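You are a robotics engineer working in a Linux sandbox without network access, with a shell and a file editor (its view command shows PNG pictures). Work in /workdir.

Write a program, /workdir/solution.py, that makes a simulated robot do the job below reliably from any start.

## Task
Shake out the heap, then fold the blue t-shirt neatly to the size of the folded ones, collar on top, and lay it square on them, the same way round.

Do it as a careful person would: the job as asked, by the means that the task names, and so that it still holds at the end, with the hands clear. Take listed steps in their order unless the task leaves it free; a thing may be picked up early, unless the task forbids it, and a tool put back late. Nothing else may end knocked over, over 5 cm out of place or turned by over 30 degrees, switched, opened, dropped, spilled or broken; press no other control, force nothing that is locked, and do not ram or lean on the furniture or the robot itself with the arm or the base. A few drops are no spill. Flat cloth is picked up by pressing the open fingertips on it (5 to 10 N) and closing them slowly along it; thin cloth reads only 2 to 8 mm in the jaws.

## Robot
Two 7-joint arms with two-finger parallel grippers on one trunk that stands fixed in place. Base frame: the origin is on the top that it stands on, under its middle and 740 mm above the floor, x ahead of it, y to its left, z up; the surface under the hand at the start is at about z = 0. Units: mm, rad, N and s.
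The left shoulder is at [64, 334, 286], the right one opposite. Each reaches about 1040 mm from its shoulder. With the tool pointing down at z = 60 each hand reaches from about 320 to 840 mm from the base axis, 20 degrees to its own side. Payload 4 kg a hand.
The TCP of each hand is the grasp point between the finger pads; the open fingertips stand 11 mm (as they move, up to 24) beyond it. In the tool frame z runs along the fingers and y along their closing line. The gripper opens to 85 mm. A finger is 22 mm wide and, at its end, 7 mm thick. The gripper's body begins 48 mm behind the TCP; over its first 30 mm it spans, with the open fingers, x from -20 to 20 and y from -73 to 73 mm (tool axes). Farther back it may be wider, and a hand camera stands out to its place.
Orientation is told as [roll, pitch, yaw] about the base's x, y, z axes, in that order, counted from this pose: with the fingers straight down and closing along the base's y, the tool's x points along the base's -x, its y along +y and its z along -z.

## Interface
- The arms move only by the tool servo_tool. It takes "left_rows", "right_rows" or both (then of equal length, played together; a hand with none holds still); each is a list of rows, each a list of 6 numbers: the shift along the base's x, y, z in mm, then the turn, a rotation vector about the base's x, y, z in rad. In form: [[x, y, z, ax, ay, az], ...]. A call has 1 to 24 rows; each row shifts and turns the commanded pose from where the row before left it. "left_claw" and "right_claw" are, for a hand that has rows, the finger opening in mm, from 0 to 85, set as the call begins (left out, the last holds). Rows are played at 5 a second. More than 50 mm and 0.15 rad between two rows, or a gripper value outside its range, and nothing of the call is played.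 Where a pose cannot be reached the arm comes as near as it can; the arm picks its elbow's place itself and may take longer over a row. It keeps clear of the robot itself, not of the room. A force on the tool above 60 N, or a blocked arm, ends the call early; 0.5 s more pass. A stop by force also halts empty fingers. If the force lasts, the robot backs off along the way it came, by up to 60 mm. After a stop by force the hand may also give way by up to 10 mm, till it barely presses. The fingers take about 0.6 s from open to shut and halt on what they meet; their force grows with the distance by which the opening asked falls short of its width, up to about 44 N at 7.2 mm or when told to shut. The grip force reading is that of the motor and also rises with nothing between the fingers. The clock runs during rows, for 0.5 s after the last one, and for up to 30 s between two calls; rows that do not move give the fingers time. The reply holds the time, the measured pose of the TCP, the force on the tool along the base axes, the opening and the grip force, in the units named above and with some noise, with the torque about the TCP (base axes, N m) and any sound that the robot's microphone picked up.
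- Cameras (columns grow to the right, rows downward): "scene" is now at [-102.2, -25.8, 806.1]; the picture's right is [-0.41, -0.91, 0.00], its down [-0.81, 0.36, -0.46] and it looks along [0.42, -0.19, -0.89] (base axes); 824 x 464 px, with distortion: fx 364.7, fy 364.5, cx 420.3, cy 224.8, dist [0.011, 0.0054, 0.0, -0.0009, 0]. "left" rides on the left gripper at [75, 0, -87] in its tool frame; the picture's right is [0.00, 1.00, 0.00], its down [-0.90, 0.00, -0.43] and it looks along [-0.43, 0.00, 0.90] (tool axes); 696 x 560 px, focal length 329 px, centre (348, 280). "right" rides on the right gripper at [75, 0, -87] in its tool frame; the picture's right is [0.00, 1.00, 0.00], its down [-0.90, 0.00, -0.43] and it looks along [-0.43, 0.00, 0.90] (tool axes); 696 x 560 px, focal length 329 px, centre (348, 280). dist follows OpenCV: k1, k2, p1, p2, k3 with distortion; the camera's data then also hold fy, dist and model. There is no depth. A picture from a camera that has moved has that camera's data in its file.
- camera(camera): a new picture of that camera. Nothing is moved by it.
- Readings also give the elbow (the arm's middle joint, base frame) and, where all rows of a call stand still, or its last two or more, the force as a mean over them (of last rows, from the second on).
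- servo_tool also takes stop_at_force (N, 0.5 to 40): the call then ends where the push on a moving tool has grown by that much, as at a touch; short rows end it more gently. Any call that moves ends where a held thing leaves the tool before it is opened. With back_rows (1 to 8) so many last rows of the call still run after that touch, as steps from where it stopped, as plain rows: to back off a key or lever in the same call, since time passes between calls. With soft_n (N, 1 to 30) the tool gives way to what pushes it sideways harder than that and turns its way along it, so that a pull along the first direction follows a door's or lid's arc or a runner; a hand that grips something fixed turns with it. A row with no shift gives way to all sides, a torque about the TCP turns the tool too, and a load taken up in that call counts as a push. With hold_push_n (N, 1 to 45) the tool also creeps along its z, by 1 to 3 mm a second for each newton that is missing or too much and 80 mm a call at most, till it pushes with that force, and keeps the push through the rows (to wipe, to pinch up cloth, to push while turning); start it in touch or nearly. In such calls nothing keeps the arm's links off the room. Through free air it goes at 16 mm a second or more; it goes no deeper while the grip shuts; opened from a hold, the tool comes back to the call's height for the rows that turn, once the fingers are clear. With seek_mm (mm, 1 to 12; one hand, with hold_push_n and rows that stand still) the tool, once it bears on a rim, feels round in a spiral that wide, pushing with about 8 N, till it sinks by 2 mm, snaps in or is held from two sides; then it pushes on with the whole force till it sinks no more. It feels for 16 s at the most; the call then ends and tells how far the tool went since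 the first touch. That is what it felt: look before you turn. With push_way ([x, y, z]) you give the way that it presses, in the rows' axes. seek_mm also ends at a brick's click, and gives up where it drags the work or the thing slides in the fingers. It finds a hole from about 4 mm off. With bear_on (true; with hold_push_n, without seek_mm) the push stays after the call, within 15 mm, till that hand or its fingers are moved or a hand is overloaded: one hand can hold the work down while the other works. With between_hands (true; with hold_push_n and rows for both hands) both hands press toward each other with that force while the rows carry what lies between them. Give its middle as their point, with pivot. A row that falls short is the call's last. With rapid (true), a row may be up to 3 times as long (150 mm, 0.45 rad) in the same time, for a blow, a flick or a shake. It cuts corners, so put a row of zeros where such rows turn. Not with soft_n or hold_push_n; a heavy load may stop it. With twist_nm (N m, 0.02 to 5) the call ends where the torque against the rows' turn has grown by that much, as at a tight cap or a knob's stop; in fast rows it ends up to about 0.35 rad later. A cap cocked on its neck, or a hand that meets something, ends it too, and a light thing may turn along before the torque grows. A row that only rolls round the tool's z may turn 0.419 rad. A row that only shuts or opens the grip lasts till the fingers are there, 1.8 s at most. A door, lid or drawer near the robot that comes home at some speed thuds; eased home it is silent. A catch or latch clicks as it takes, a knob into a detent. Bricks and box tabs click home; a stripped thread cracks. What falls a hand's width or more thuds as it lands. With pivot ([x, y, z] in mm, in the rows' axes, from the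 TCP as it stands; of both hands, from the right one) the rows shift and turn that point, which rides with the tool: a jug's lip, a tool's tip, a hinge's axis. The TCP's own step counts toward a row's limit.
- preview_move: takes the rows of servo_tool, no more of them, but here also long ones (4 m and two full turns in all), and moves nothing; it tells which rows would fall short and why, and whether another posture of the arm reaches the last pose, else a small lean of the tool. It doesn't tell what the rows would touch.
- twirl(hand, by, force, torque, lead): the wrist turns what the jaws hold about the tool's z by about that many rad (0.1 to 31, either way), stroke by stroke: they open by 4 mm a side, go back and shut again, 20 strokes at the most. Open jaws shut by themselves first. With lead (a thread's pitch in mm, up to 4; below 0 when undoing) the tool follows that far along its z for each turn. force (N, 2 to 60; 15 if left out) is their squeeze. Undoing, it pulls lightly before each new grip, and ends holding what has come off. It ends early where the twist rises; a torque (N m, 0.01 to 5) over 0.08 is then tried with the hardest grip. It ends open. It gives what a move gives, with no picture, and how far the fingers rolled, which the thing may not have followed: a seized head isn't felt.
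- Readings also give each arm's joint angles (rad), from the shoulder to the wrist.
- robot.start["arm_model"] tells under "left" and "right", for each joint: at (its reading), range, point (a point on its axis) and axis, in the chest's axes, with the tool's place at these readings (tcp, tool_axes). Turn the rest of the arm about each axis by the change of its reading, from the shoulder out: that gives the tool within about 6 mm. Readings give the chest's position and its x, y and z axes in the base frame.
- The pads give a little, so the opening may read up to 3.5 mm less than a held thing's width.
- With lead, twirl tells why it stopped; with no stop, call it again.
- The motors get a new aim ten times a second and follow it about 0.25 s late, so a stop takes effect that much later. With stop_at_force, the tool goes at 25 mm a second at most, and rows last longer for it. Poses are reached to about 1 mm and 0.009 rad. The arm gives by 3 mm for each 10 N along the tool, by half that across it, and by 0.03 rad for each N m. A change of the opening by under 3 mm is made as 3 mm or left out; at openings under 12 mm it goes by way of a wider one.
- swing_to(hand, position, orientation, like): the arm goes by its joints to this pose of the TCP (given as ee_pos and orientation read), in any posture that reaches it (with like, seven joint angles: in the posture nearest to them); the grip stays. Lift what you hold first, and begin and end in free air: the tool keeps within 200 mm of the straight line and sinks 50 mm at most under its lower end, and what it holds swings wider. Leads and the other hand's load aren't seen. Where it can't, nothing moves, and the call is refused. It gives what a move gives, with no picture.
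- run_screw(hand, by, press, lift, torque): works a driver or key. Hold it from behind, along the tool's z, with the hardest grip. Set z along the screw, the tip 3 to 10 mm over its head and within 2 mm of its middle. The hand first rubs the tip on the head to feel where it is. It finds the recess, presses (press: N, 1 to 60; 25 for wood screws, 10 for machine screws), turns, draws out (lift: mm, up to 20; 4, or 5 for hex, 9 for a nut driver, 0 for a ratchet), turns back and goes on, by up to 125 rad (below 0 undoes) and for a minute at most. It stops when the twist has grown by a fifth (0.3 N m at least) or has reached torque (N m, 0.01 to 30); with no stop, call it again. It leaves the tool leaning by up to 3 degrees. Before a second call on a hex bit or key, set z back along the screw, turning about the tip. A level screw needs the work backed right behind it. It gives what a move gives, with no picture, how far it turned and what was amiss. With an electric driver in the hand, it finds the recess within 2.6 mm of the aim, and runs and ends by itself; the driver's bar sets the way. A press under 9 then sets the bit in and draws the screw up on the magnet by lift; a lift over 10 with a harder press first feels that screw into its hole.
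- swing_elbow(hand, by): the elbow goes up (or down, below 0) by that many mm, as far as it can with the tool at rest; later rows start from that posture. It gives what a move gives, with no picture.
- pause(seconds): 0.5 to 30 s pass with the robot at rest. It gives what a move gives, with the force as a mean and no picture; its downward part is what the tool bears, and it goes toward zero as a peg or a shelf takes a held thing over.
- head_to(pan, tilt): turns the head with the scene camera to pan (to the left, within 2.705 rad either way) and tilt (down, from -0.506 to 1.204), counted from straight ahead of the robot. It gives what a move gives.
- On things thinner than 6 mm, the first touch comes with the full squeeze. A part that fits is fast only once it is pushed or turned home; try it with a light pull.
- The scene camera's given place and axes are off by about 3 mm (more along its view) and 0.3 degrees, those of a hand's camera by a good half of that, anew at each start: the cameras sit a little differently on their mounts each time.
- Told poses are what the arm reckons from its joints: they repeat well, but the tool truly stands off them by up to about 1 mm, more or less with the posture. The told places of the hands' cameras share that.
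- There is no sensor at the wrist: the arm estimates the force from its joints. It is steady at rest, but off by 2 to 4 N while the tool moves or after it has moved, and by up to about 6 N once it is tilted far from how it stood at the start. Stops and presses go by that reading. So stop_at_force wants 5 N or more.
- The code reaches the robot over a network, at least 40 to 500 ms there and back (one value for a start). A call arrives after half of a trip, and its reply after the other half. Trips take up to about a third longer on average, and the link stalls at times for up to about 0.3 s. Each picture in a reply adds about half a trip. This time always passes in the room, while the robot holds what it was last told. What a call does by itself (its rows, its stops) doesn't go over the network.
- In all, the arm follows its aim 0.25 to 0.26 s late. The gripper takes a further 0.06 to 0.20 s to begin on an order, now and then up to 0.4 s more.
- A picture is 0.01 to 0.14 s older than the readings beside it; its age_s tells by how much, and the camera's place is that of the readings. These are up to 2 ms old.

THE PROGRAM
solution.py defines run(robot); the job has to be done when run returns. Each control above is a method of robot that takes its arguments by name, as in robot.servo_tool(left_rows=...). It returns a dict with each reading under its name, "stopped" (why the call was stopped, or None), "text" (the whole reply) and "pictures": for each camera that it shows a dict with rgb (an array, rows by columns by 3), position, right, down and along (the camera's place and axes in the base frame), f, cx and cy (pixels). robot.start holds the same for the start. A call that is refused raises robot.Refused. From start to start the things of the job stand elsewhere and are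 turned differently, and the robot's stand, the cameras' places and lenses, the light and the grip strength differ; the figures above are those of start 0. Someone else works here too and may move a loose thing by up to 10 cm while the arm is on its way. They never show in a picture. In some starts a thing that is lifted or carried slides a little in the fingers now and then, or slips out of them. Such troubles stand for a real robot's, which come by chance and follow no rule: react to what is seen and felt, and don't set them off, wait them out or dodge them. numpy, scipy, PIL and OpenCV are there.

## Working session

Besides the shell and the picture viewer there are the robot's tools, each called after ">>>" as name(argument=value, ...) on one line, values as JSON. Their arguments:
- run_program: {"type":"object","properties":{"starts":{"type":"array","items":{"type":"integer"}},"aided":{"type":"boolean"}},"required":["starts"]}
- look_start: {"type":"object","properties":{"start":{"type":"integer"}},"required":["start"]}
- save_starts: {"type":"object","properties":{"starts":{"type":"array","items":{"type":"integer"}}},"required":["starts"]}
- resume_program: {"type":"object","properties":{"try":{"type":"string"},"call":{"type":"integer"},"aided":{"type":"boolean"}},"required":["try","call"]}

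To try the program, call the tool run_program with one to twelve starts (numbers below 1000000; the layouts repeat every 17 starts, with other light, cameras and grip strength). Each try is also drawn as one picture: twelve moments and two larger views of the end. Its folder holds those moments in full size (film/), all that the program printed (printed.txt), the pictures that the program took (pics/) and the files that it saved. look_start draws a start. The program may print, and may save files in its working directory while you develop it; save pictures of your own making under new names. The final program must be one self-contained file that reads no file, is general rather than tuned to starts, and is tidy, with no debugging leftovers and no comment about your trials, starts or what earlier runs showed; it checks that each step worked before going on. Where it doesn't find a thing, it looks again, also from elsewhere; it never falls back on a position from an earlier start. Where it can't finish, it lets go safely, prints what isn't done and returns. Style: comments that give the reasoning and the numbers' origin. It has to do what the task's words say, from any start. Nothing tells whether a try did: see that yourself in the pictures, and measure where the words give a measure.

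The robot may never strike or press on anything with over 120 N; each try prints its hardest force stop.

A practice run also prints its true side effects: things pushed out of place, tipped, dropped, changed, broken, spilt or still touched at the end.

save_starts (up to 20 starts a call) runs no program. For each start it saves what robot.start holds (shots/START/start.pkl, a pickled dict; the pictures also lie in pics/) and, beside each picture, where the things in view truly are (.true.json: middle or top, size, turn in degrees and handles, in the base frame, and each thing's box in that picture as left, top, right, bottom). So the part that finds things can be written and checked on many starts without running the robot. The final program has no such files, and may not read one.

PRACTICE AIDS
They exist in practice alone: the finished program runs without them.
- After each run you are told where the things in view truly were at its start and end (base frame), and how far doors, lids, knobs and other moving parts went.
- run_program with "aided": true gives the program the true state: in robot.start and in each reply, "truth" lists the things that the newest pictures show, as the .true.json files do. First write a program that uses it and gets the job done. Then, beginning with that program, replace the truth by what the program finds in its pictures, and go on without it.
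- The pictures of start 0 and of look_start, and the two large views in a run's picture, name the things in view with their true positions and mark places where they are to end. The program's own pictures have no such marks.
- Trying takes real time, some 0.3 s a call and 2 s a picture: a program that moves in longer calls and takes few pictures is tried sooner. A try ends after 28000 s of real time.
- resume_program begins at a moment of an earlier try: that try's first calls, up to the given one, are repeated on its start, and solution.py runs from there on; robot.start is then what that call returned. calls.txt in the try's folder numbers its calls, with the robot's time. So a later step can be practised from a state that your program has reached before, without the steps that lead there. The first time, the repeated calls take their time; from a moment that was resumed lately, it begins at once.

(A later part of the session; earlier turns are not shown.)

View /tmp/a.png

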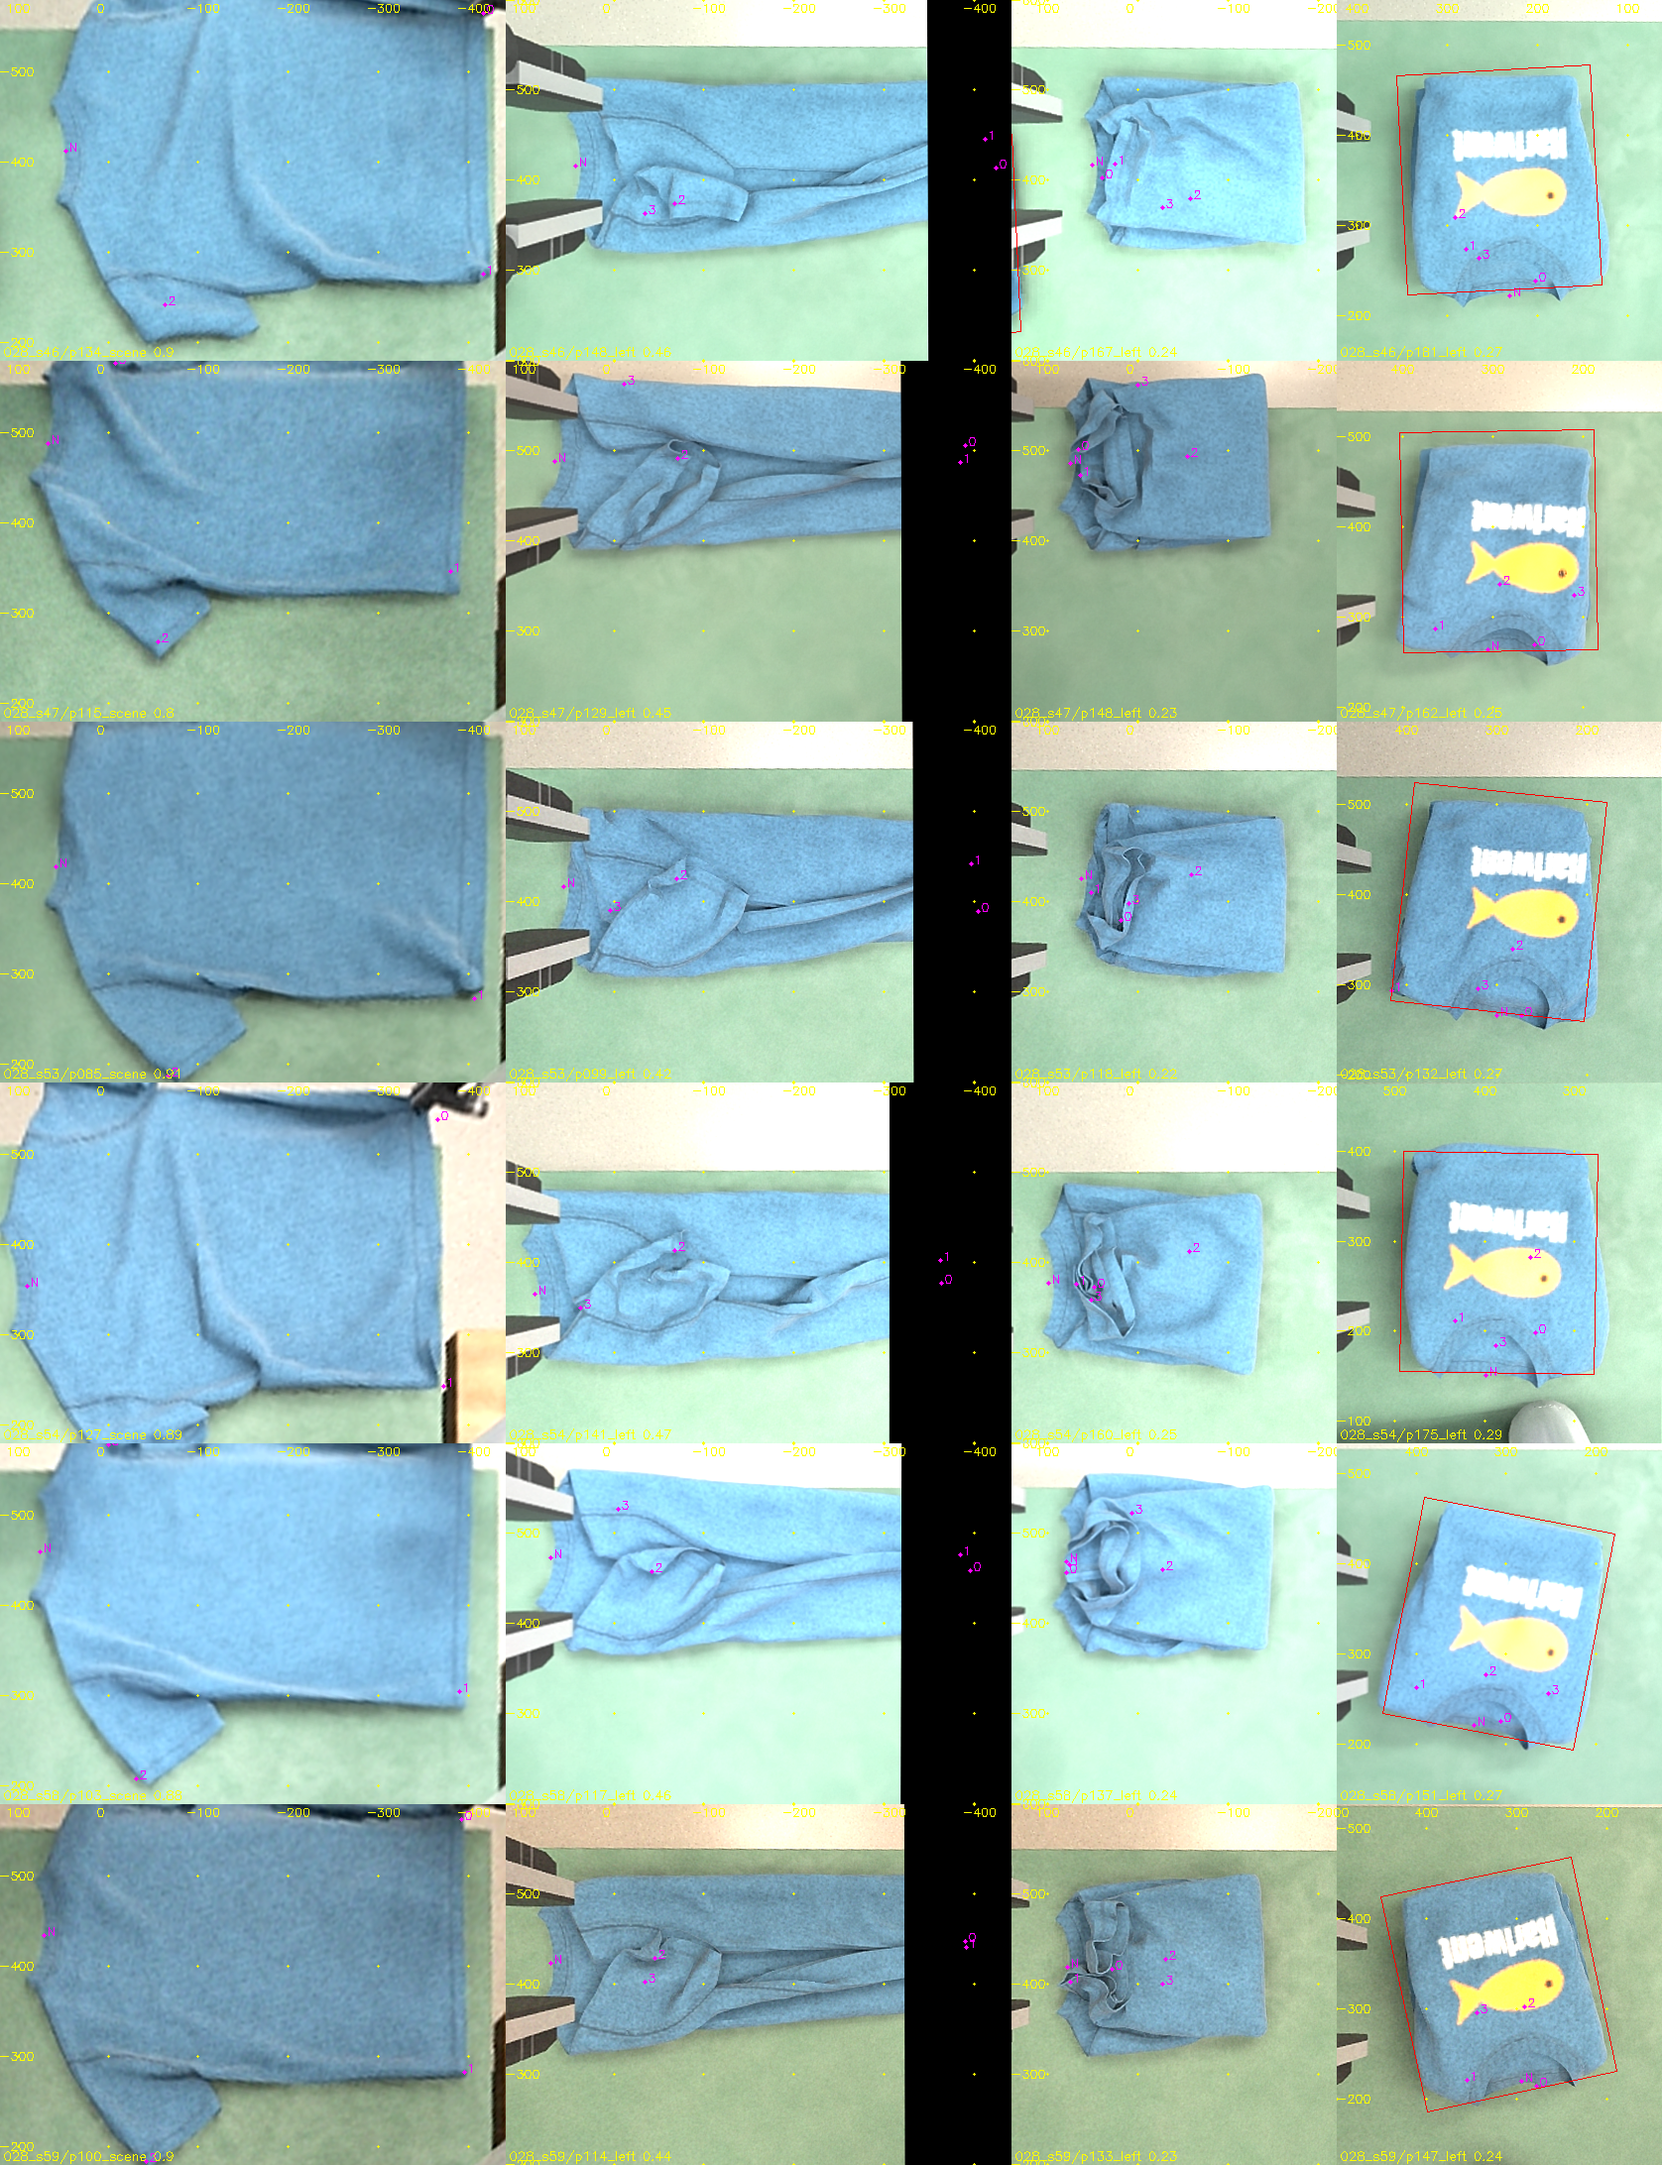

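```bash
cd /workdir; grep -B14 -A8 'STOP' runs/028_start55/log.txt | cut -c1-260; echo ======; grep -B12 -A14 'STOP' runs/028_start50/log.txt | cut -c1-230; echo =====; grep -B16 -A22 'Starting again: the cloth' runs/028_start49/log.txt | cut -c1-200
```

```text
#102 swing_to t 194.7 real 1658 {'hand': 'right', 'position': [470.0, -488.21, 352.55], 'orientation': [0.0, 0.35, -1.57], 'like': [-0.5, 0.5, -0.5, 1.5, -0.3, 1.3, 1.6]} 0 
      r [470.1, -488.4, 352.5] F [-0.3, 0.0, 0.7] op 28.1 0.0 [-0.8, 0.5, -0.4, 1.2, -0.1, 1.6, 2.0]
#103 servo_tool t 198.1 real 1661 {} 10 
      l [423.9, -73.9, 341.8] F [0.1, 1.3, 1.4] op 28.5 0.1 [0.5, 0.5, -0.6, 1.1, 0.2, 1.4, 0.6]
#104 camera t None real 1665 {'camera': 'left'} 0 
      truth [[390.0, -403.0, 6.0], [446.0, -389.0, 17.0], [416.0, -71.0, 24.0], [390.0, -3.0, 5.0]] [414.0, 54.0, 2.0] 0.44 47.0
#105 swing_to t 203.2 real 1671 {'hand': 'left', 'position': [470.0, 338.21, 352.55], 'orientation': [0.0, 0.35, 1.57], 'like': [-0.5, 0.5, -0.5, 1.5, -0.3, 1.3, 1.6]} 0 
      l [470.0, 338.3, 352.9] F [1.4, 0.9, 0.8] op 28.5 0.1 [-0.7, 0.3, -0.6, 1.4, -0.2, 1.5, 1.7]
#106 camera t None real 1673 {'camera': 'scene'} 0 
      truth [[390.0, -403.0, 6.0], [446.0, -389.0, 17.0], [416.0, -71.0, 24.0], [390.0, -3.0, 5.0]] [414.0, 54.0, 2.0] 0.44 47.0
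outline v 2.0 488.0 
   near [ -95. -109. -109. -109. -107. -105. -103. -101.  -97.  -95.  -93.  -87.  -82.  -76.  -70.  -62.  -58.  -60.  -60.  -58.  -56.  -54.  -54.] 
   far  [83. 83. 81. 81. 81. 79. 79. 79. 79. 79. 81. 81. 80. 80. 80. 78. 76. 76. 74. 74. 72. 70. 68.]
corners {'left': array([-45.8, 470.6]), 'right': array([ 40.5, 473.2])}
#107 servo_tool t 208.0 real 1679 {'left_claw': 32, 'right_claw': 32} 22 STOP stopped in row 19 (left hand): the force on the tool passed its limit at 60 N (the readings are from after the stop); the commanded pose is now the measured one
      l [388.9, -379.6, 119.3] F [0.3, 1.2, -1.1] op 32.6 0.0 [1.0, 1.1, -0.3, 0.7, 0.2, 1.0, 0.4]
      r [475.9, -414.5, 117.0] F [1.3, -0.4, 0.6] op 31.8 0.0 [-0.7, 0.6, -0.4, 1.8, -0.0, 0.9, 1.9]
      >> stops so far: 1, the hardest at 60 N
      >> stopped in row 19 (left hand): the force on the tool passed its limit at 60 N (the readings are from after the stop); the commanded pose is now the measured one
Starting again: a move was stopped: stopped in row 19 (left hand): the force on the tool passed its limit at 60 N (the readings are from after the stop); the commanded pose is now the measured one.
== put_down @107 []
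#108 servo_tool t 209.2 real 1681 {'left_claw': 50, 'right_claw': 50} 1 
      l [389.4, -378.2, 119.6] F [0.8, 0.78, -0.19] op 50.3 0.0 [1.0, 1.1, -0.3, 0.7, 0.2, 1.0, 0.4]
======
#51 camera t None real 839 {'camera': 'scene'} 0 
      truth [[468.0, -448.0, 18.0], [249.0, -232.0, 13.0], [493.0, 80.0, 4.0], [237.0, -312.0, 1.0]] [333.0, -47.0, 2.0] 0.44 64.0
diagonal 1.0409645 -1 [343.2 -48.2] 43.03447798606692 78276.0
#52 servo_tool t 96.8 real 890 {'left_claw': 32} 19 
      l [258.6, -258.9, 28.5] F [0.2, -0.2, 1.5] op 31.5 0.1 [1.0, 1.0, -0.4, 1.3, 0.3, 0.8, 0.4]
#53 servo_tool t 98.1 real 904 {'hold_push_n': 6, 'push_way': [0, 0, -1]} 3 
      l [259.2, -259.1, 28.0] F [-0.41, 0.03, 4.25] op 31.9 0.6 [1.0, 1.0, -0.4, 1.3, 0.3, 0.8, 0.4]
#54 servo_tool t 104.2 real 984 {'hold_push_n': 6, 'push_way': [0, 0, -1], 'left_claw': 0} 3 
      l [260.3, -259.2, 29.0] F [0.45, -0.32, 5.8] op 4.0 5.5 [1.0, 1.0, -0.4, 1.3, 0.3, 0.8, 0.4]
#55 servo_tool t 105.5 real 1004 {} 3 
      l [259.6, -258.4, 150.1] F [1.1, -1.5, -0.7] op 4.0 5.4 [1.0, 0.8, -0.4, 1.2, 0.3, 1.0, 0.4]
== hold_side @55 [355.0]
#56 servo_tool t 109.6 real 1050 {} 16 STOP stopped in row 16 (left hand): the held thing left the tool; the commanded pose is now the measured one
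      l [399.6, 35.4, 563.9] F [-0.5, -0.3, 0.2] op 0.0 28.7 [-0.2, 0.2, -0.6, 1.1, -0.5, 1.6, 1.1]
      r [394.5, -350.3, 517.5] F [-0.5, -0.7, -2.7] op 2.5 35.9 [-0.8, 0.1, -0.1, 1.4, -0.7, 1.9, 2.0]
      >> stopped in row 16 (left hand): the held thing left the tool; the commanded pose is now the measured one
Starting again: a move was stopped: stopped in row 16 (left hand): the held thing left the tool; the commanded pose is now the measured one.
== put_down @56 []
#57 servo_tool t 110.5 real 1059 {} 1 
      l [399.6, 35.1, 560.3] F [-1.6, -0.2, 1.1] op 0.0 28.7 [-0.2, 0.2, -0.6, 1.1, -0.5, 1.6, 1.1]
      r [394.5, -350.3, 517.1] F [-0.5, -0.4, -2.9] op 2.5 36.2 [-0.8, 0.1, -0.1, 1.4, -0.7, 1.9, 2.0]
While putting the shirt down: the cloth left the left hand.
#58 servo_tool t 112.0 real 1083 {'left_claw': 50, 'right_claw': 50} 1 
      l [399.5, 35.1, 560.4] F [-1.62, -0.23, 1.11] op 50.4 0.1 [-0.2, 0.2, -0.6, 1.1, -0.5, 1.6, 1.1]
      r [394.5, -350.3, 517.1] F [-0.56, -0.47, -2.26] op 49.6 0.1 [-0.8, 0.1, -0.1, 1.4, -0.7, 1.9, 2.0]
#59 servo_tool t 112.9 real 1089 {} 1 
      l [399.6, 35.1, 557.4] F [-0.6, -0.6, 1.7] op 50.4 0.0 [-0.2, 0.2, -0.6, 1.1, -0.5, 1.6, 1.1]
=====
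      truth [[362.0, -107.0, 601.0], [380.0, -84.0, 865.0], [389.0, -123.0, 529.0], [416.0, 35.0, 383.0]] [404.0, -72.0, 451.0] 0.11 892.0
tip [410. -77. 392.] 385.21321626964163 spread [40. 52.  9.] 177
#84 servo_tool t 149.7 real 1373 {'left_claw': 85} 4 
      l [447.3, 47.5, 320.9] F [-0.5, -2.5, -0.4] op 85.2 0.0 [2.4, -1.5, 1.7, 1.8, -0.2, 0.9, 1.8]
#85 camera t None real 1374 {'camera': 'left'} 0 
      truth [[362.0, -107.0, 601.0], [380.0, -84.0, 864.0], [389.0, -123.0, 529.0], [415.0, 35.0, 383.0]] [404.0, -72.0, 451.0] 0.11 892.0
tip [424.  32. 392.] 385.21321626964163 spread [32. 52.  9.] 153
#86 servo_tool t 152.2 real 1388 {} 8 
      l [422.9, 29.9, 394.4] F [-0.7, -2.9, 0.0] op 85.2 0.0 [2.4, -1.3, 1.6, 1.8, -0.3, 0.8, 1.7]
#87 servo_tool t 158.5 real 1431 {'left_claw': 0} 1 
      l [422.7, 29.3, 393.7] F [-1.16, -2.59, -1.02] op 2.9 5.4 [2.4, -1.3, 1.6, 1.8, -0.3, 0.8, 1.7]
length 456.70841484226565
== lay_diagonal @87 [np.float64(434.70841484226565)]
#88 servo_tool t 161.9 real 1476 {} 12 
      l [420.3, 74.2, 495.3] F [-0.8, -1.6, -1.0] op 2.9 4.8 [2.0, -0.5, 1.4, 1.6, -0.3, 1.1, 1.2]
      r [412.4, -398.7, 499.5] F [-2.0, 0.8, 1.1] op 0.0 18.2 [-1.1, 0.2, -0.3, 1.4, -0.8, 1.8, 2.1]
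Starting again: the cloth left the right hand.
== put_down @88 []
#89 servo_tool t 162.8 real 1485 {} 1 
      l [420.8, 74.9, 491.4] F [-2.4, -0.9, 0.1] op 2.9 5.4 [2.0, -0.5, 1.4, 1.6, -0.3, 1.1, 1.2]
      r [413.4, -399.8, 499.6] F [-2.6, 0.4, 0.2] op 0.0 17.4 [-1.1, 0.2, -0.3, 1.4, -0.8, 1.8, 2.1]
#90 servo_tool t 165.3 real 1507 {} 13 
      l [361.1, -115.0, 494.7] F [-0.3, -0.2, -0.3] op 2.9 5.0 [3.1, -0.5, 1.6, 1.2, 0.4, 1.4, 0.3]
      r [354.7, -493.1, 350.6] F [-0.9, -0.5, 0.5] op 0.0 17.7 [-1.0, 0.3, -0.3, 1.5, -0.3, 1.7, 2.3]
      >> left hand out of reach, approached as far as the arm can: row 5 (row 5: joint 1 at its end (1 is at the shoulder); short by 24.0 mm and 0.052 rad)
While putting the shirt down: the left hand fell short of [ 354. -150.  140.].
#91 servo_tool t 166.6 real 1531 {'left_claw': 50, 'right_claw': 50} 1 
      l [360.9, -115.1, 494.7] F [-0.37, -0.22, 0.13] op 50.4 0.1 [3.1, -0.5, 1.6, 1.2, 0.4, 1.4, 0.3]
      r [355.0, -493.0, 350.7] F [-1.48, -1.25, -0.58] op 49.6 0.1 [-1.0, 0.3, -0.3, 1.5, -0.3, 1.7, 2.3]
#92 servo_tool t 167.4 real 1538 {} 1 
      l [360.9, -115.1, 494.7] F [-0.36, -0.23, 0.31] op 50.4 0.1 [3.1, -0.5, 1.6, 1.2, 0.4, 1.4, 0.3]
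#93 servo_tool t 168.1 real 1546 {} 1 
      r [355.8, -494.1, 350.5] F [-2.1, -1.0, -1.0] op 49.6 0.1 [-1.0, 0.3, -0.3, 1.5, -0.3, 1.7, 2.3]
#94 swing_to t 178.1 real 1556 {'hand': 'left', 'position': [470.0, 338.21, 352.55], 'orientation': [0.0, 0.35, 1.57], 'like': [-0.5, 0.5, -0.5, 1.5, -0.3, 1.3, 1.6]} 0 
      l [470.6, 338.0, 352.2] F [0.0, -1.2, -0.4] op 50.4 0.1 [-0.6, 0.3, -0.5, 1.4, -0.2, 1.5, 1.7]
#95 swing_to t 179.8 real 1558 {'hand': 'right', 'position': [470.0, -488.21, 352.55], 'orientation': [0.0, 0.35, -1.57], 'like': [-0.5, 0.5, -0.5, 1.5, -0.3, 1.3, 1.6]} 0 
      r [470.3, -488.0, 352.7] F [-1.3, -1.0, 0.1] op 49.6 0.0 [-0.8, 0.5, -0.4, 1.2, -0.1, 1.7, 2.0]
== pick_up @95 []
#96 head_to t 181.1 real 1560 {'pan': -0.2, 'tilt': 1.05} 0 
```

```bash
cd /workdir && ls && ls dev src && wc -l src/*.py && cat src/a_core.py
```

```text
dev
pics
runs
shots
solution.py
src
start0
dev:
b.sh
base.py
build.py
crop.py
dry.py
e1.py
e2.py
e3.py
e4.py
e5.py
e6.py
e7.py
e8.py
e9.py
f1.py
f2.py
fake.py
flare.py
flips.py
geo.py
hangs.py
kin.py
load.py
pick.py
res.sh
sag.py
show.py
src_v1
src_v2
src_v3
src_v4
src_v5
src_v6
stages.txt
sum.sh
tail.py
top.py
var.py
x1.py
x2.py
x3.py
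x4.py
x5.py
x6.py
x7.py
xlib.py

src:
a_core.py
b_shape.py
c_job.py
  349 src/a_core.py
  135 src/b_shape.py
  461 src/c_job.py
  945 total
import cv2
import numpy as np
from scipy import ndimage, optimize
from scipy.spatial.transform import Rotation

HANDS = ('left', 'right')
OTHER = {'left': 'right', 'right': 'left'}
SIDE = {'left': 1.0, 'right': -1.0}
UP = np.array([0.0, 0.0, 1.0])
LEVEL_TOOL = np.diag([-1.0, 1.0, -1.0])
ELBOW_UP = [-0.5, 0.5, -0.5, 1.5, -0.3, 1.3, 1.6]
EMPTY = 0.6
TIP = 24.0
HAND_CAMERA = np.array([75.0, 0.0, -87.0 - TIP])


class Trouble(Exception):
    """A step did not work; the shirt has to be put down and looked at again."""


def unit(v):
    v = np.asarray(v, float)
    return v / np.linalg.norm(v)


def at(xy, z):
    return np.array([xy[0], xy[1], z], float)


def frame(fingers, camera):
    z = unit(fingers)
    x = unit(np.asarray(camera, float) - z * np.dot(camera, z))
    return np.stack([x, np.cross(z, x), z], 1)


def heading(angle):
    return np.array([np.cos(angle), np.sin(angle)])


def bearing(way):
    return np.degrees(np.arctan2(way[1], way[0]))


def downward(azimuth, tilt=0.0):
    """Fingers down, camera on the side of azimuth, wrist leaning away from that side (degrees)."""
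    side = at(heading(np.radians(azimuth)), 0)
    return frame(np.sin(np.radians(tilt)) * side - np.cos(np.radians(tilt)) * UP, side)


def inward(hand, tilt, ahead=0.0):
    """Camera toward the other arm; the wrist leans outward by tilt and away from the robot by ahead (degrees)."""
    lean = np.tan(np.radians([ahead, SIDE[hand] * tilt]))
    return frame(-at(lean, 1), [0, -SIDE[hand], 0])


def between(a, b):
    return np.r_[b[0] - a[0], Rotation.from_matrix(b[1] @ a[1].T).as_rotvec()]


def tcp(pose):
    return pose[0] - TIP * pose[1][:, 2], pose[1]


def subdivide(paths, step, turn=0.13):
    """Cuts the hands' paths into equally many rows. A pose without an orientation keeps the one before."""
    lines = {hand: path[:1] for hand, path in paths.items()}
    for poses in list(zip(*paths.values()))[1:]:
        legs = {}
        for hand, (p, r) in zip(paths, poses):
            legs[hand] = between(lines[hand][-1], (np.asarray(p, float), lines[hand][-1][1] if r is None else r))
        count = max(max(np.linalg.norm(d[:3]) / step, np.linalg.norm(d[3:]) / turn) for d in legs.values())
        count = max(1, int(np.ceil(count)))
        for hand, leg in legs.items():
            p, r = lines[hand][-1]
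            lines[hand] += [(p + k * leg[:3], Rotation.from_rotvec(k * leg[3:]).as_matrix() @ r)
                            for k in np.arange(1, count + 1) / count]
    return lines


def lean_table():
    angle, around = np.meshgrid(np.radians(np.arange(0, 80, 1.5)), np.radians(np.arange(0, 360, 15)), indexing='ij')
    return Rotation.from_rotvec((angle[..., None] * np.dstack([np.cos(around), np.sin(around), 0 * around])).reshape(-1, 3))


LEANS = lean_table().as_matrix()


class Arms:
    def __init__(self, robot):
        self.robot = robot
        self.last = robot.start
        self.aim = {h: self.pose(h) for h in HANDS}
        self.holding = set()
        model = robot.start['arm_model']
        self.shoulder = {h: np.add(model[h]['point'][1], robot.start['chest position']) for h in HANDS}
        chain = model['left']['point'][1::2] + [model['left']['tcp']]
        self.links = np.linalg.norm(np.diff(chain, axis=0), axis=1) + [0, 0, TIP]

    def pose(self, hand):
        turn = Rotation.from_euler('xyz', self.last[hand + '_orientation']).as_matrix() @ LEVEL_TOOL
        return self.last[hand + '_ee_pos'] + TIP * turn[:, 2], turn

    def place(self, hand):
        return self.pose(hand)[0]

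    def has_cloth(self, hand):
        return self.last[hand + '_opening'] > EMPTY

    def check_hold(self):
        empty = {hand for hand in self.holding if not self.has_cloth(hand)}
        self.holding -= empty
        if empty:
            raise Trouble(f'the cloth left the {" and the ".join(empty)} hand')

    def reachable(self, hand, place, turns):
        """The first of these orientations in which the arm gets to the place with its elbow up."""
        upper, fore, tool = self.links
        fingers = turns[:, :, 2]
        line = place - tool * fingers - self.shoulder[hand]
        reach = np.linalg.norm(line, axis=1, keepdims=True)
        along = line / reach
        up = UP - along * along[:, 2:]
        up /= np.linalg.norm(up, axis=1, keepdims=True)
        part = (reach ** 2 + upper ** 2 - fore ** 2) / (2 * reach)
        forearm = (line - part * along - np.sqrt(np.maximum(upper ** 2 - part ** 2, 0)) * up) / fore
        fits = (reach[:, 0] > 295) & (reach[:, 0] < 705) & ((forearm * fingers).sum(1) > np.cos(1.88))
        if not fits.any():
            raise Trouble(f'{place.round()} is out of the {hand} arm\'s reach')
        return turns[np.argmax(fits)]

    def commanded(self, hand):
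        (p, r), (q, s) = self.pose(hand), self.aim[hand]
        near = np.linalg.norm(p - q) < 5 and Rotation.from_matrix(r @ s.T).magnitude() < 0.03
        return (q, s) if near else (p, r)

    def move(self, paths, claw=None, step=45.0, slack=15.0, **options):
        poses = subdivide({h: [self.commanded(h)] + path for h, path in paths.items()}, step)
        poses = {h: line[:1] + [(p, self.reachable(h, p, r @ LEANS)) for p, r in line[1:]] for h, line in poses.items()}
        poses = subdivide(poses, step + 1, 0.148)
        if claw is not None:
            options.update({hand + '_claw': claw for hand in paths})
        for first in range(0, len(next(iter(poses.values()))) - 1, 24):
            parts = {h: line[first:first + 25] for h, line in poses.items()}
            rows = {h + '_rows': [between(tcp(a), tcp(b)).tolist() for a, b in zip(part, part[1:])]
                    for h, part in parts.items()}
            self.last = self.robot.servo_tool(**rows, **options)
            self.aim.update({h: part[-1] for h, part in parts.items()})
            if self.last['stopped']:
                raise Trouble(f'a move was stopped: {self.last["stopped"]}')
            self.check_hold()
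            for hand in paths:
                if np.linalg.norm(self.place(hand) - self.aim[hand][0]) > slack:
                    raise Trouble(f'the {hand} hand fell short of {self.aim[hand][0].round()}')

    def go(self, hand, place, turn=None, **options):
        self.move({hand: [(place, turn)]}, **options)

    def still(self, hands, count, claw=None, **options):
        options.update({hand + '_rows': [[0.0] * 6] * count for hand in hands})
        if claw is not None:
            options.update({hand + '_claw': claw for hand in hands})
        self.last = self.robot.servo_tool(**options)

    def close(self, hand):
        self.still([hand], 1, claw=0)
        if self.has_cloth(hand):
            self.holding.add(hand)
        return hand in self.holding

    def open(self, hands, claw):
        self.holding -= set(hands)
        self.still(hands, 1, claw=claw)

    def upright(self, hand, spot, azimuth, lean):
        """How to stand over a spot with both fingertips level and the camera about at azimuth (degrees)."""
        options = sorted(((yaw, tilt) for yaw in range(-90, 91, 15) for tilt in range(-45, 46, 3)),
                         key=lambda o: abs(o[0]) + abs(o[1] - lean))
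        turns = np.array([downward(azimuth + yaw, tilt) for yaw, tilt in options])
        return self.reachable(hand, at(spot, 3), turns)

    def pinch(self, spots, middle, lean=9, stack=0):
        """Takes flat cloth at hand: (place, azimuth of the camera). After a miss it tries nearer to middle."""
        spots = dict(spots)
        for claw, push in ((32, 6), (40, 8), (48, 10)):
            turns = {h: self.upright(h, p, azimuth, lean) for h, (p, azimuth) in spots.items()}
            low = {h: stack + 3 + 11 * abs(turn[2, 0]) for h, turn in turns.items()}
            self.move({h: [(at(p, low[h] + z), turns[h]) for z in (80, 32, 14, 0)] for h, (p, _) in spots.items()}, claw=claw)
            self.still(spots, 3, hold_push_n=push, push_way=[0, 0, -1])
            self.still(spots, 3, claw=0, hold_push_n=push, push_way=[0, 0, -1])
            self.holding |= {h for h in spots if self.last[h + '_opening'] > 1.5}
            spots = {h: (p + 7 * unit(middle - p), azimuth) for h, (p, azimuth) in spots.items() if h not in self.holding}
            if not spots:
                return
            self.open(spots, claw)
            self.move({h: [(self.place(h) + 60 * UP, None)] for h in spots})
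        raise Trouble('the cloth could not be pinched')

    def shake(self, mm):
        rows = [[0, 0, k * mm, 0, 0, 0] for k in (-1, 0, 1, 0, -1, 0, 1, 0)]
        self.last = self.robot.servo_tool(rapid=True, **{hand + '_rows': rows for hand in self.holding})
        self.check_hold()

    def let_go(self, hands, claw=28):
        self.open(hands, claw)
        self.move({h: [(self.place(h) - 30 * self.pose(h)[1][:, 2], None), (self.place(h) + 130 * UP, None)]
                   for h in hands})

    def swing(self, hand, place, turn):
        turn = self.reachable(hand, place, turn @ LEANS)
        angles = Rotation.from_matrix(turn @ LEVEL_TOOL).as_euler('xyz')
        try:
            self.last = self.robot.swing_to(hand=hand, position=tcp((place, turn))[0].tolist(),
                                            orientation=angles.tolist(), like=ELBOW_UP)
            self.aim[hand] = (np.asarray(place, float), turn)
        except self.robot.Refused:
            self.go(hand, place, turn)


def disc(radius):
    return cv2.getStructuringElement(cv2.MORPH_ELLIPSE, (2 * radius + 1, 2 * radius + 1))


def opened(mask, radius):
    return cv2.morphologyEx(mask.astype(np.uint8), cv2.MORPH_OPEN, disc(radius)) > 0


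def closed(mask, radius):
    return cv2.morphologyEx(mask.astype(np.uint8), cv2.MORPH_CLOSE, disc(radius)) > 0


def blobs(mask, least):
    labels, count = ndimage.label(mask)
    sizes = np.bincount(labels.ravel())[1:]
    return [labels == k + 1 for k in np.argsort(-sizes) if sizes[k] >= least]


def largest(mask, name):
    found = blobs(mask, 1000)
    if not found:
        raise Trouble(f'{name} is not seen')
    return found[0]


SHIRT_STEP = np.array([0.18, 0.355])
CELL = 2.0
CORNER = np.array([-60.0, -640.0])
PLAN = CORNER + CELL * np.moveaxis(np.mgrid[0:400, 0:720], 0, -1)
X, Y = PLAN[..., 0], PLAN[..., 1]


def lookup(plan, points, outside=0.0):
    cells = np.moveaxis((np.asarray(points) - CORNER) / CELL, -1, 0)
    return ndimage.map_coordinates(plan.astype(np.float32), cells, order=1, cval=outside)


def grown(mask, mm):
    return ndimage.distance_transform_edt(~mask) * CELL <= mm


class View:
    def __init__(self, picture, table_hue=None, shift=(0, 0)):
        self.picture = picture
        self.origin = picture['position'] + at(shift, 0)
        self.axes = np.array([picture['right'], picture['down'], picture['along']], float)
        light = np.log(cv2.GaussianBlur(picture['rgb'].astype(np.float32), (0, 0), 1.0) + 4)
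        self.light = light.mean(2)
        self.hue = np.stack([light[..., 1] - light[..., 0], light[..., 2] - light[..., 1]], -1)
        if table_hue is not None:
            self.shade(table_hue)

    def shade(self, table_hue):
        green, blue = np.moveaxis(self.hue - table_hue.astype(np.float32), -1, 0)
        self.blue = np.minimum(green + blue - SHIRT_STEP.sum() / 2, np.minimum(green + 0.04, blue - 0.1) * 2)
        self.table = (np.abs(green) < 0.11) & (np.abs(blue) < 0.12)

    def pixels(self, points):
        p = self.picture
        x, y, depth = np.moveaxis((points - self.origin) @ self.axes.T, -1, 0)
        x, y = x / np.maximum(depth, 1.0), y / np.maximum(depth, 1.0)
        if p.get('dist') is not None:
            k1, k2, p1, p2, k3 = p['dist']
            r = np.minimum(x * x + y * y, 4.0)
            x, y = x * k + 2 * p1 * x * y + p2 * (r + 2 * x * x), y * k + p1 * (r + 2 * y * y) + 2 * p2 * x * y
        u = np.where(depth > 1, p['cx'] + p['f'] * x, -1e4)
        return u, p['cy'] + p.get('fy', p['f']) * y, depth

    def sample(self, image, points, outside):
        u, v, _ = self.pixels(points)
        return ndimage.map_coordinates(image.astype(np.float32), [v, u], order=1, cval=outside)

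    def plan(self, image, z=0.0, outside=0.0):
        return self.sample(image, np.dstack([PLAN, np.full(X.shape, z)]), outside)

    def table_top(self):
        return largest(opened(self.plan(self.table) > 0.5, 3), 'the table')

    def cloth(self):
        return ndimage.binary_fill_holes(closed(opened(self.blue > 0, 1), 2))

    def hanging(self):
        """The cloth that comes into the picture from above."""
        cloth = self.cloth()
        top = np.zeros_like(cloth)
        top[:3] = cloth[:3]
        return ndimage.binary_propagation(top, mask=cloth)

    def off(self, mask, points):
        gap = self.sample(ndimage.distance_transform_edt(~mask), points, 1e3)
        return gap * self.pixels(points)[2] / self.picture['f']

    def printed(self):
        """The print: whatever is ringed by the shirt's blue and is lighter than it."""
        cloth = self.cloth()
        if not cloth.any():
            return cloth
        return cloth & (self.blue < -0.05) & (self.light > np.median(self.light[cloth]) + 0.15)


class Eyes:
    def __init__(self, robot):
        self.robot = robot
        self.table_hue = {}
        self.shift = {}
        self.head = None

    def look(self, camera):
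        picture = self.robot.camera(camera=camera)['pictures'][camera]
        return View(picture, self.table_hue.get(camera), self.shift.get(camera, (0, 0)))

    def scene(self, pan, tilt):
        if self.head != (pan, tilt):
            self.robot.head_to(pan=pan, tilt=tilt)
            self.head = (pan, tilt)
        return self.look('scene')

    def calibrate(self, camera, view, table):
        u, v, _ = view.pixels(np.c_[PLAN[table], np.zeros(table.sum())])
        rows, columns = view.light.shape
        free = rows if camera == 'scene' else 0.55 * rows
        seen = (u >= 0) & (u < columns) & (v >= 0) & (v < free)
        hues = view.hue[v[seen].astype(int), u[seen].astype(int)]
        hue = np.median(hues, 0)
        for _ in range(3):
            hue = np.median(hues[np.abs(hues - hue).max(1) < 0.12], 0)
        self.table_hue[camera] = hue
        view.shade(hue)
```

```bash
cd /workdir && cat src/b_shape.py
```

```text
# Half of the flat shirt's outline: across from the middle, and down from the collar's corners.
OUTLINE = np.array([[0, 15], [30, 12], [57, 0], [155, 49], [215, 88], [272, 134], [209, 225], [168, 205],
                    [163, 478], [0, 478]], float)
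LENGTH = OUTLINE[-1, 1]
SLEEVE_GRIP = np.array([208.0, 98.0])
HOLD = 12.0


def box_of(mask):
    (x, y), (a, b), angle = cv2.minAreaRect(PLAN[mask].astype(np.float32))
    return np.array([x, y]), np.array([a, b]), np.radians(angle)


def area(mask):
    return mask.sum() * CELL ** 2


def filled(mask):
    return area(mask) / box_of(mask)[1].prod()


def depth_in(mask):
    """Signed distance from the mask's edge in mm, above zero inside."""
    inside, outside = ndimage.distance_transform_edt(mask), ndimage.distance_transform_edt(~mask)
    return CELL * np.where(mask, inside - 0.5, 0.5 - outside)


def corner(mask, region, way, inset):
    """A point of the mask in the region, inset from its edge, as far as it gets in the direction way."""
    points = PLAN[(depth_in(mask) >= inset) & region]
    if not len(points):
        raise Trouble('no cloth where a corner should be')
    reach = points @ unit(way)
    return points[reach > reach.max() - 2].mean(0)


class Axes:
    """A shirt's own frame on the table: u across it, v from the collar to the hem."""

    def __init__(self, origin, angle):
        self.origin, self.angle = np.asarray(origin, float), angle
        self.u, self.v = heading(angle), heading(angle - np.pi / 2)

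    def out(self, points):
        return self.origin + np.asarray(points, float) @ np.array([self.u, self.v])

    def into(self, points):
        return (np.asarray(points, float) - self.origin) @ np.array([self.u, self.v]).T


def along_line(corners, step=6.0):
    parts = [np.linspace(a, b, max(2, int(np.linalg.norm(b - a) / step)), endpoint=False)
             for a, b in zip(corners[:-1], corners[1:])]
    return np.concatenate(parts)


SLEEVE_EDGE = along_line(np.concatenate([[[90, 16]], OUTLINE[3:6], [[235, 188]]]), 4.0)
COLLAR_EDGE = along_line(np.concatenate([[[-140, 42]], OUTLINE[2:0:-1] * [-1, 1], OUTLINE[:3], [[95, 19]]]))
NEAR_CORNER = OUTLINE[8] * [-1, 1]
NEAR_EDGE = along_line(np.array([[-167, 250], NEAR_CORNER, [60, LENGTH]]))


def fit_edge(mask, points, angles, anchor, region):
    """Lays points of the outline along the mask's edge. Gives their frame and how far each one misses it."""
    depth = depth_in(mask)
    inner = points + 12 * (np.array([0, 150]) - points) / np.linalg.norm([0, 150] - points, axis=1, keepdims=True)
    places = PLAN[::2, ::2][((np.abs(depth) < 5) & region)[::2, ::2]]
    if not len(places):
        raise Trouble('the shirt has no edge where it was laid')
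    found = []
    for angle in np.radians(angles):
        turned = Axes([0, 0], angle)
        origins = places - turned.out(anchor)
        miss = np.minimum(np.abs(lookup(depth, origins[:, None] + turned.out(points), -99)), 15).mean(1)
        miss += 15 * (lookup(depth, origins[:, None] + turned.out(inner), -99) < 0).mean(1)
        found.append((miss.min(), *origins[miss.argmin()], 100 * angle))
    rough = np.array(min(found)[1:])

    def placed(shift):
        return Axes((rough + shift)[:2], (rough + shift)[2] / 100)

    def misses(shift):
        return lookup(depth, placed(shift).out(points), -99)
    shift = optimize.least_squares(misses, np.ones(3), loss='cauchy', f_scale=3, diff_step=0.1).x
    return placed(shift), misses(shift)


def free_sleeve(shirt):
    """The sleeve that hangs nearest to the robot: how well it fits, its side of u and the shirt's frame."""
    fits = []
    for side in (1, -1):
        axes, misses = fit_edge(shirt, SLEEVE_EDGE * [side, 1], 90 + side * np.arange(15, 72, 4),
                                OUTLINE[5] * [side, 1], X < X[shirt].min() + 50)
        fits.append((np.minimum(np.abs(misses), 15).mean(), side, axes))
    return min(fits)




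def table_corner(top):
    """Where the table's far edge (x) meets its right one (y)."""
    far, right = np.where(top, X, -1e3).max(0), np.where(top, Y, 1e3).min(1)
    rough = np.percentile(far[top.any(0)], 70), np.percentile(right[top.any(1)], 30)
    return np.array([np.median(far[np.abs(Y[0] - rough[1] - 115) < 85]),
                     np.median(right[np.abs(X[:, 0] - rough[0] + 90) < 60])])


def profile(mask, axes):
    """A folded shirt's two ends along v, and its two sides along u in rows 20 mm apart."""
    u, v = axes.into(PLAN[mask]).T
    rows = np.arange(v.min() + 30, v.max() - 12, 20)
    if len(rows) < 6:
        raise Trouble('the folded shirt is not seen whole')
    sides = np.array([(row.min(), row.max()) for row in (u[np.abs(v - k) < 3] for k in rows)])
    print('outline v', v.min().round(), v.max().round(), '\n   near', sides[:, 0].round(), '\n   far ', sides[:, 1].round())  # dbg
    return (v.min(), v.max()), rows, sides


def centred(mask, axes):
    """The frame on a folded shirt's middle line, from the collar on; its length and its widths."""
    (start, end), rows, sides = profile(mask, axes)
    slope, offset = np.polyfit(rows[1:], sides[1:].mean(1), 1)
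    return Axes(axes.out([offset + slope * start, start]), axes.angle + np.arctan(slope)), end - start, np.ptp(sides, axis=1)


def end_corners(mask, axes, inset):
    """Spots (u, v) in the two corners at the end that lies away from the collar."""
    u, v = axes.into(PLAN[mask]).T
    band = u[np.abs(v - v.max() + 45) < 8]
    spots = {}
    for hand, across in (('left', band.min() + inset), ('right', band.max() - inset)):
        edge = min(v[np.abs(u - across - k) < 3].max() for k in (-10, 10))
        spots[hand] = np.array([across, edge - HOLD])
    print('corners', spots)  # dbg
    return spots
```

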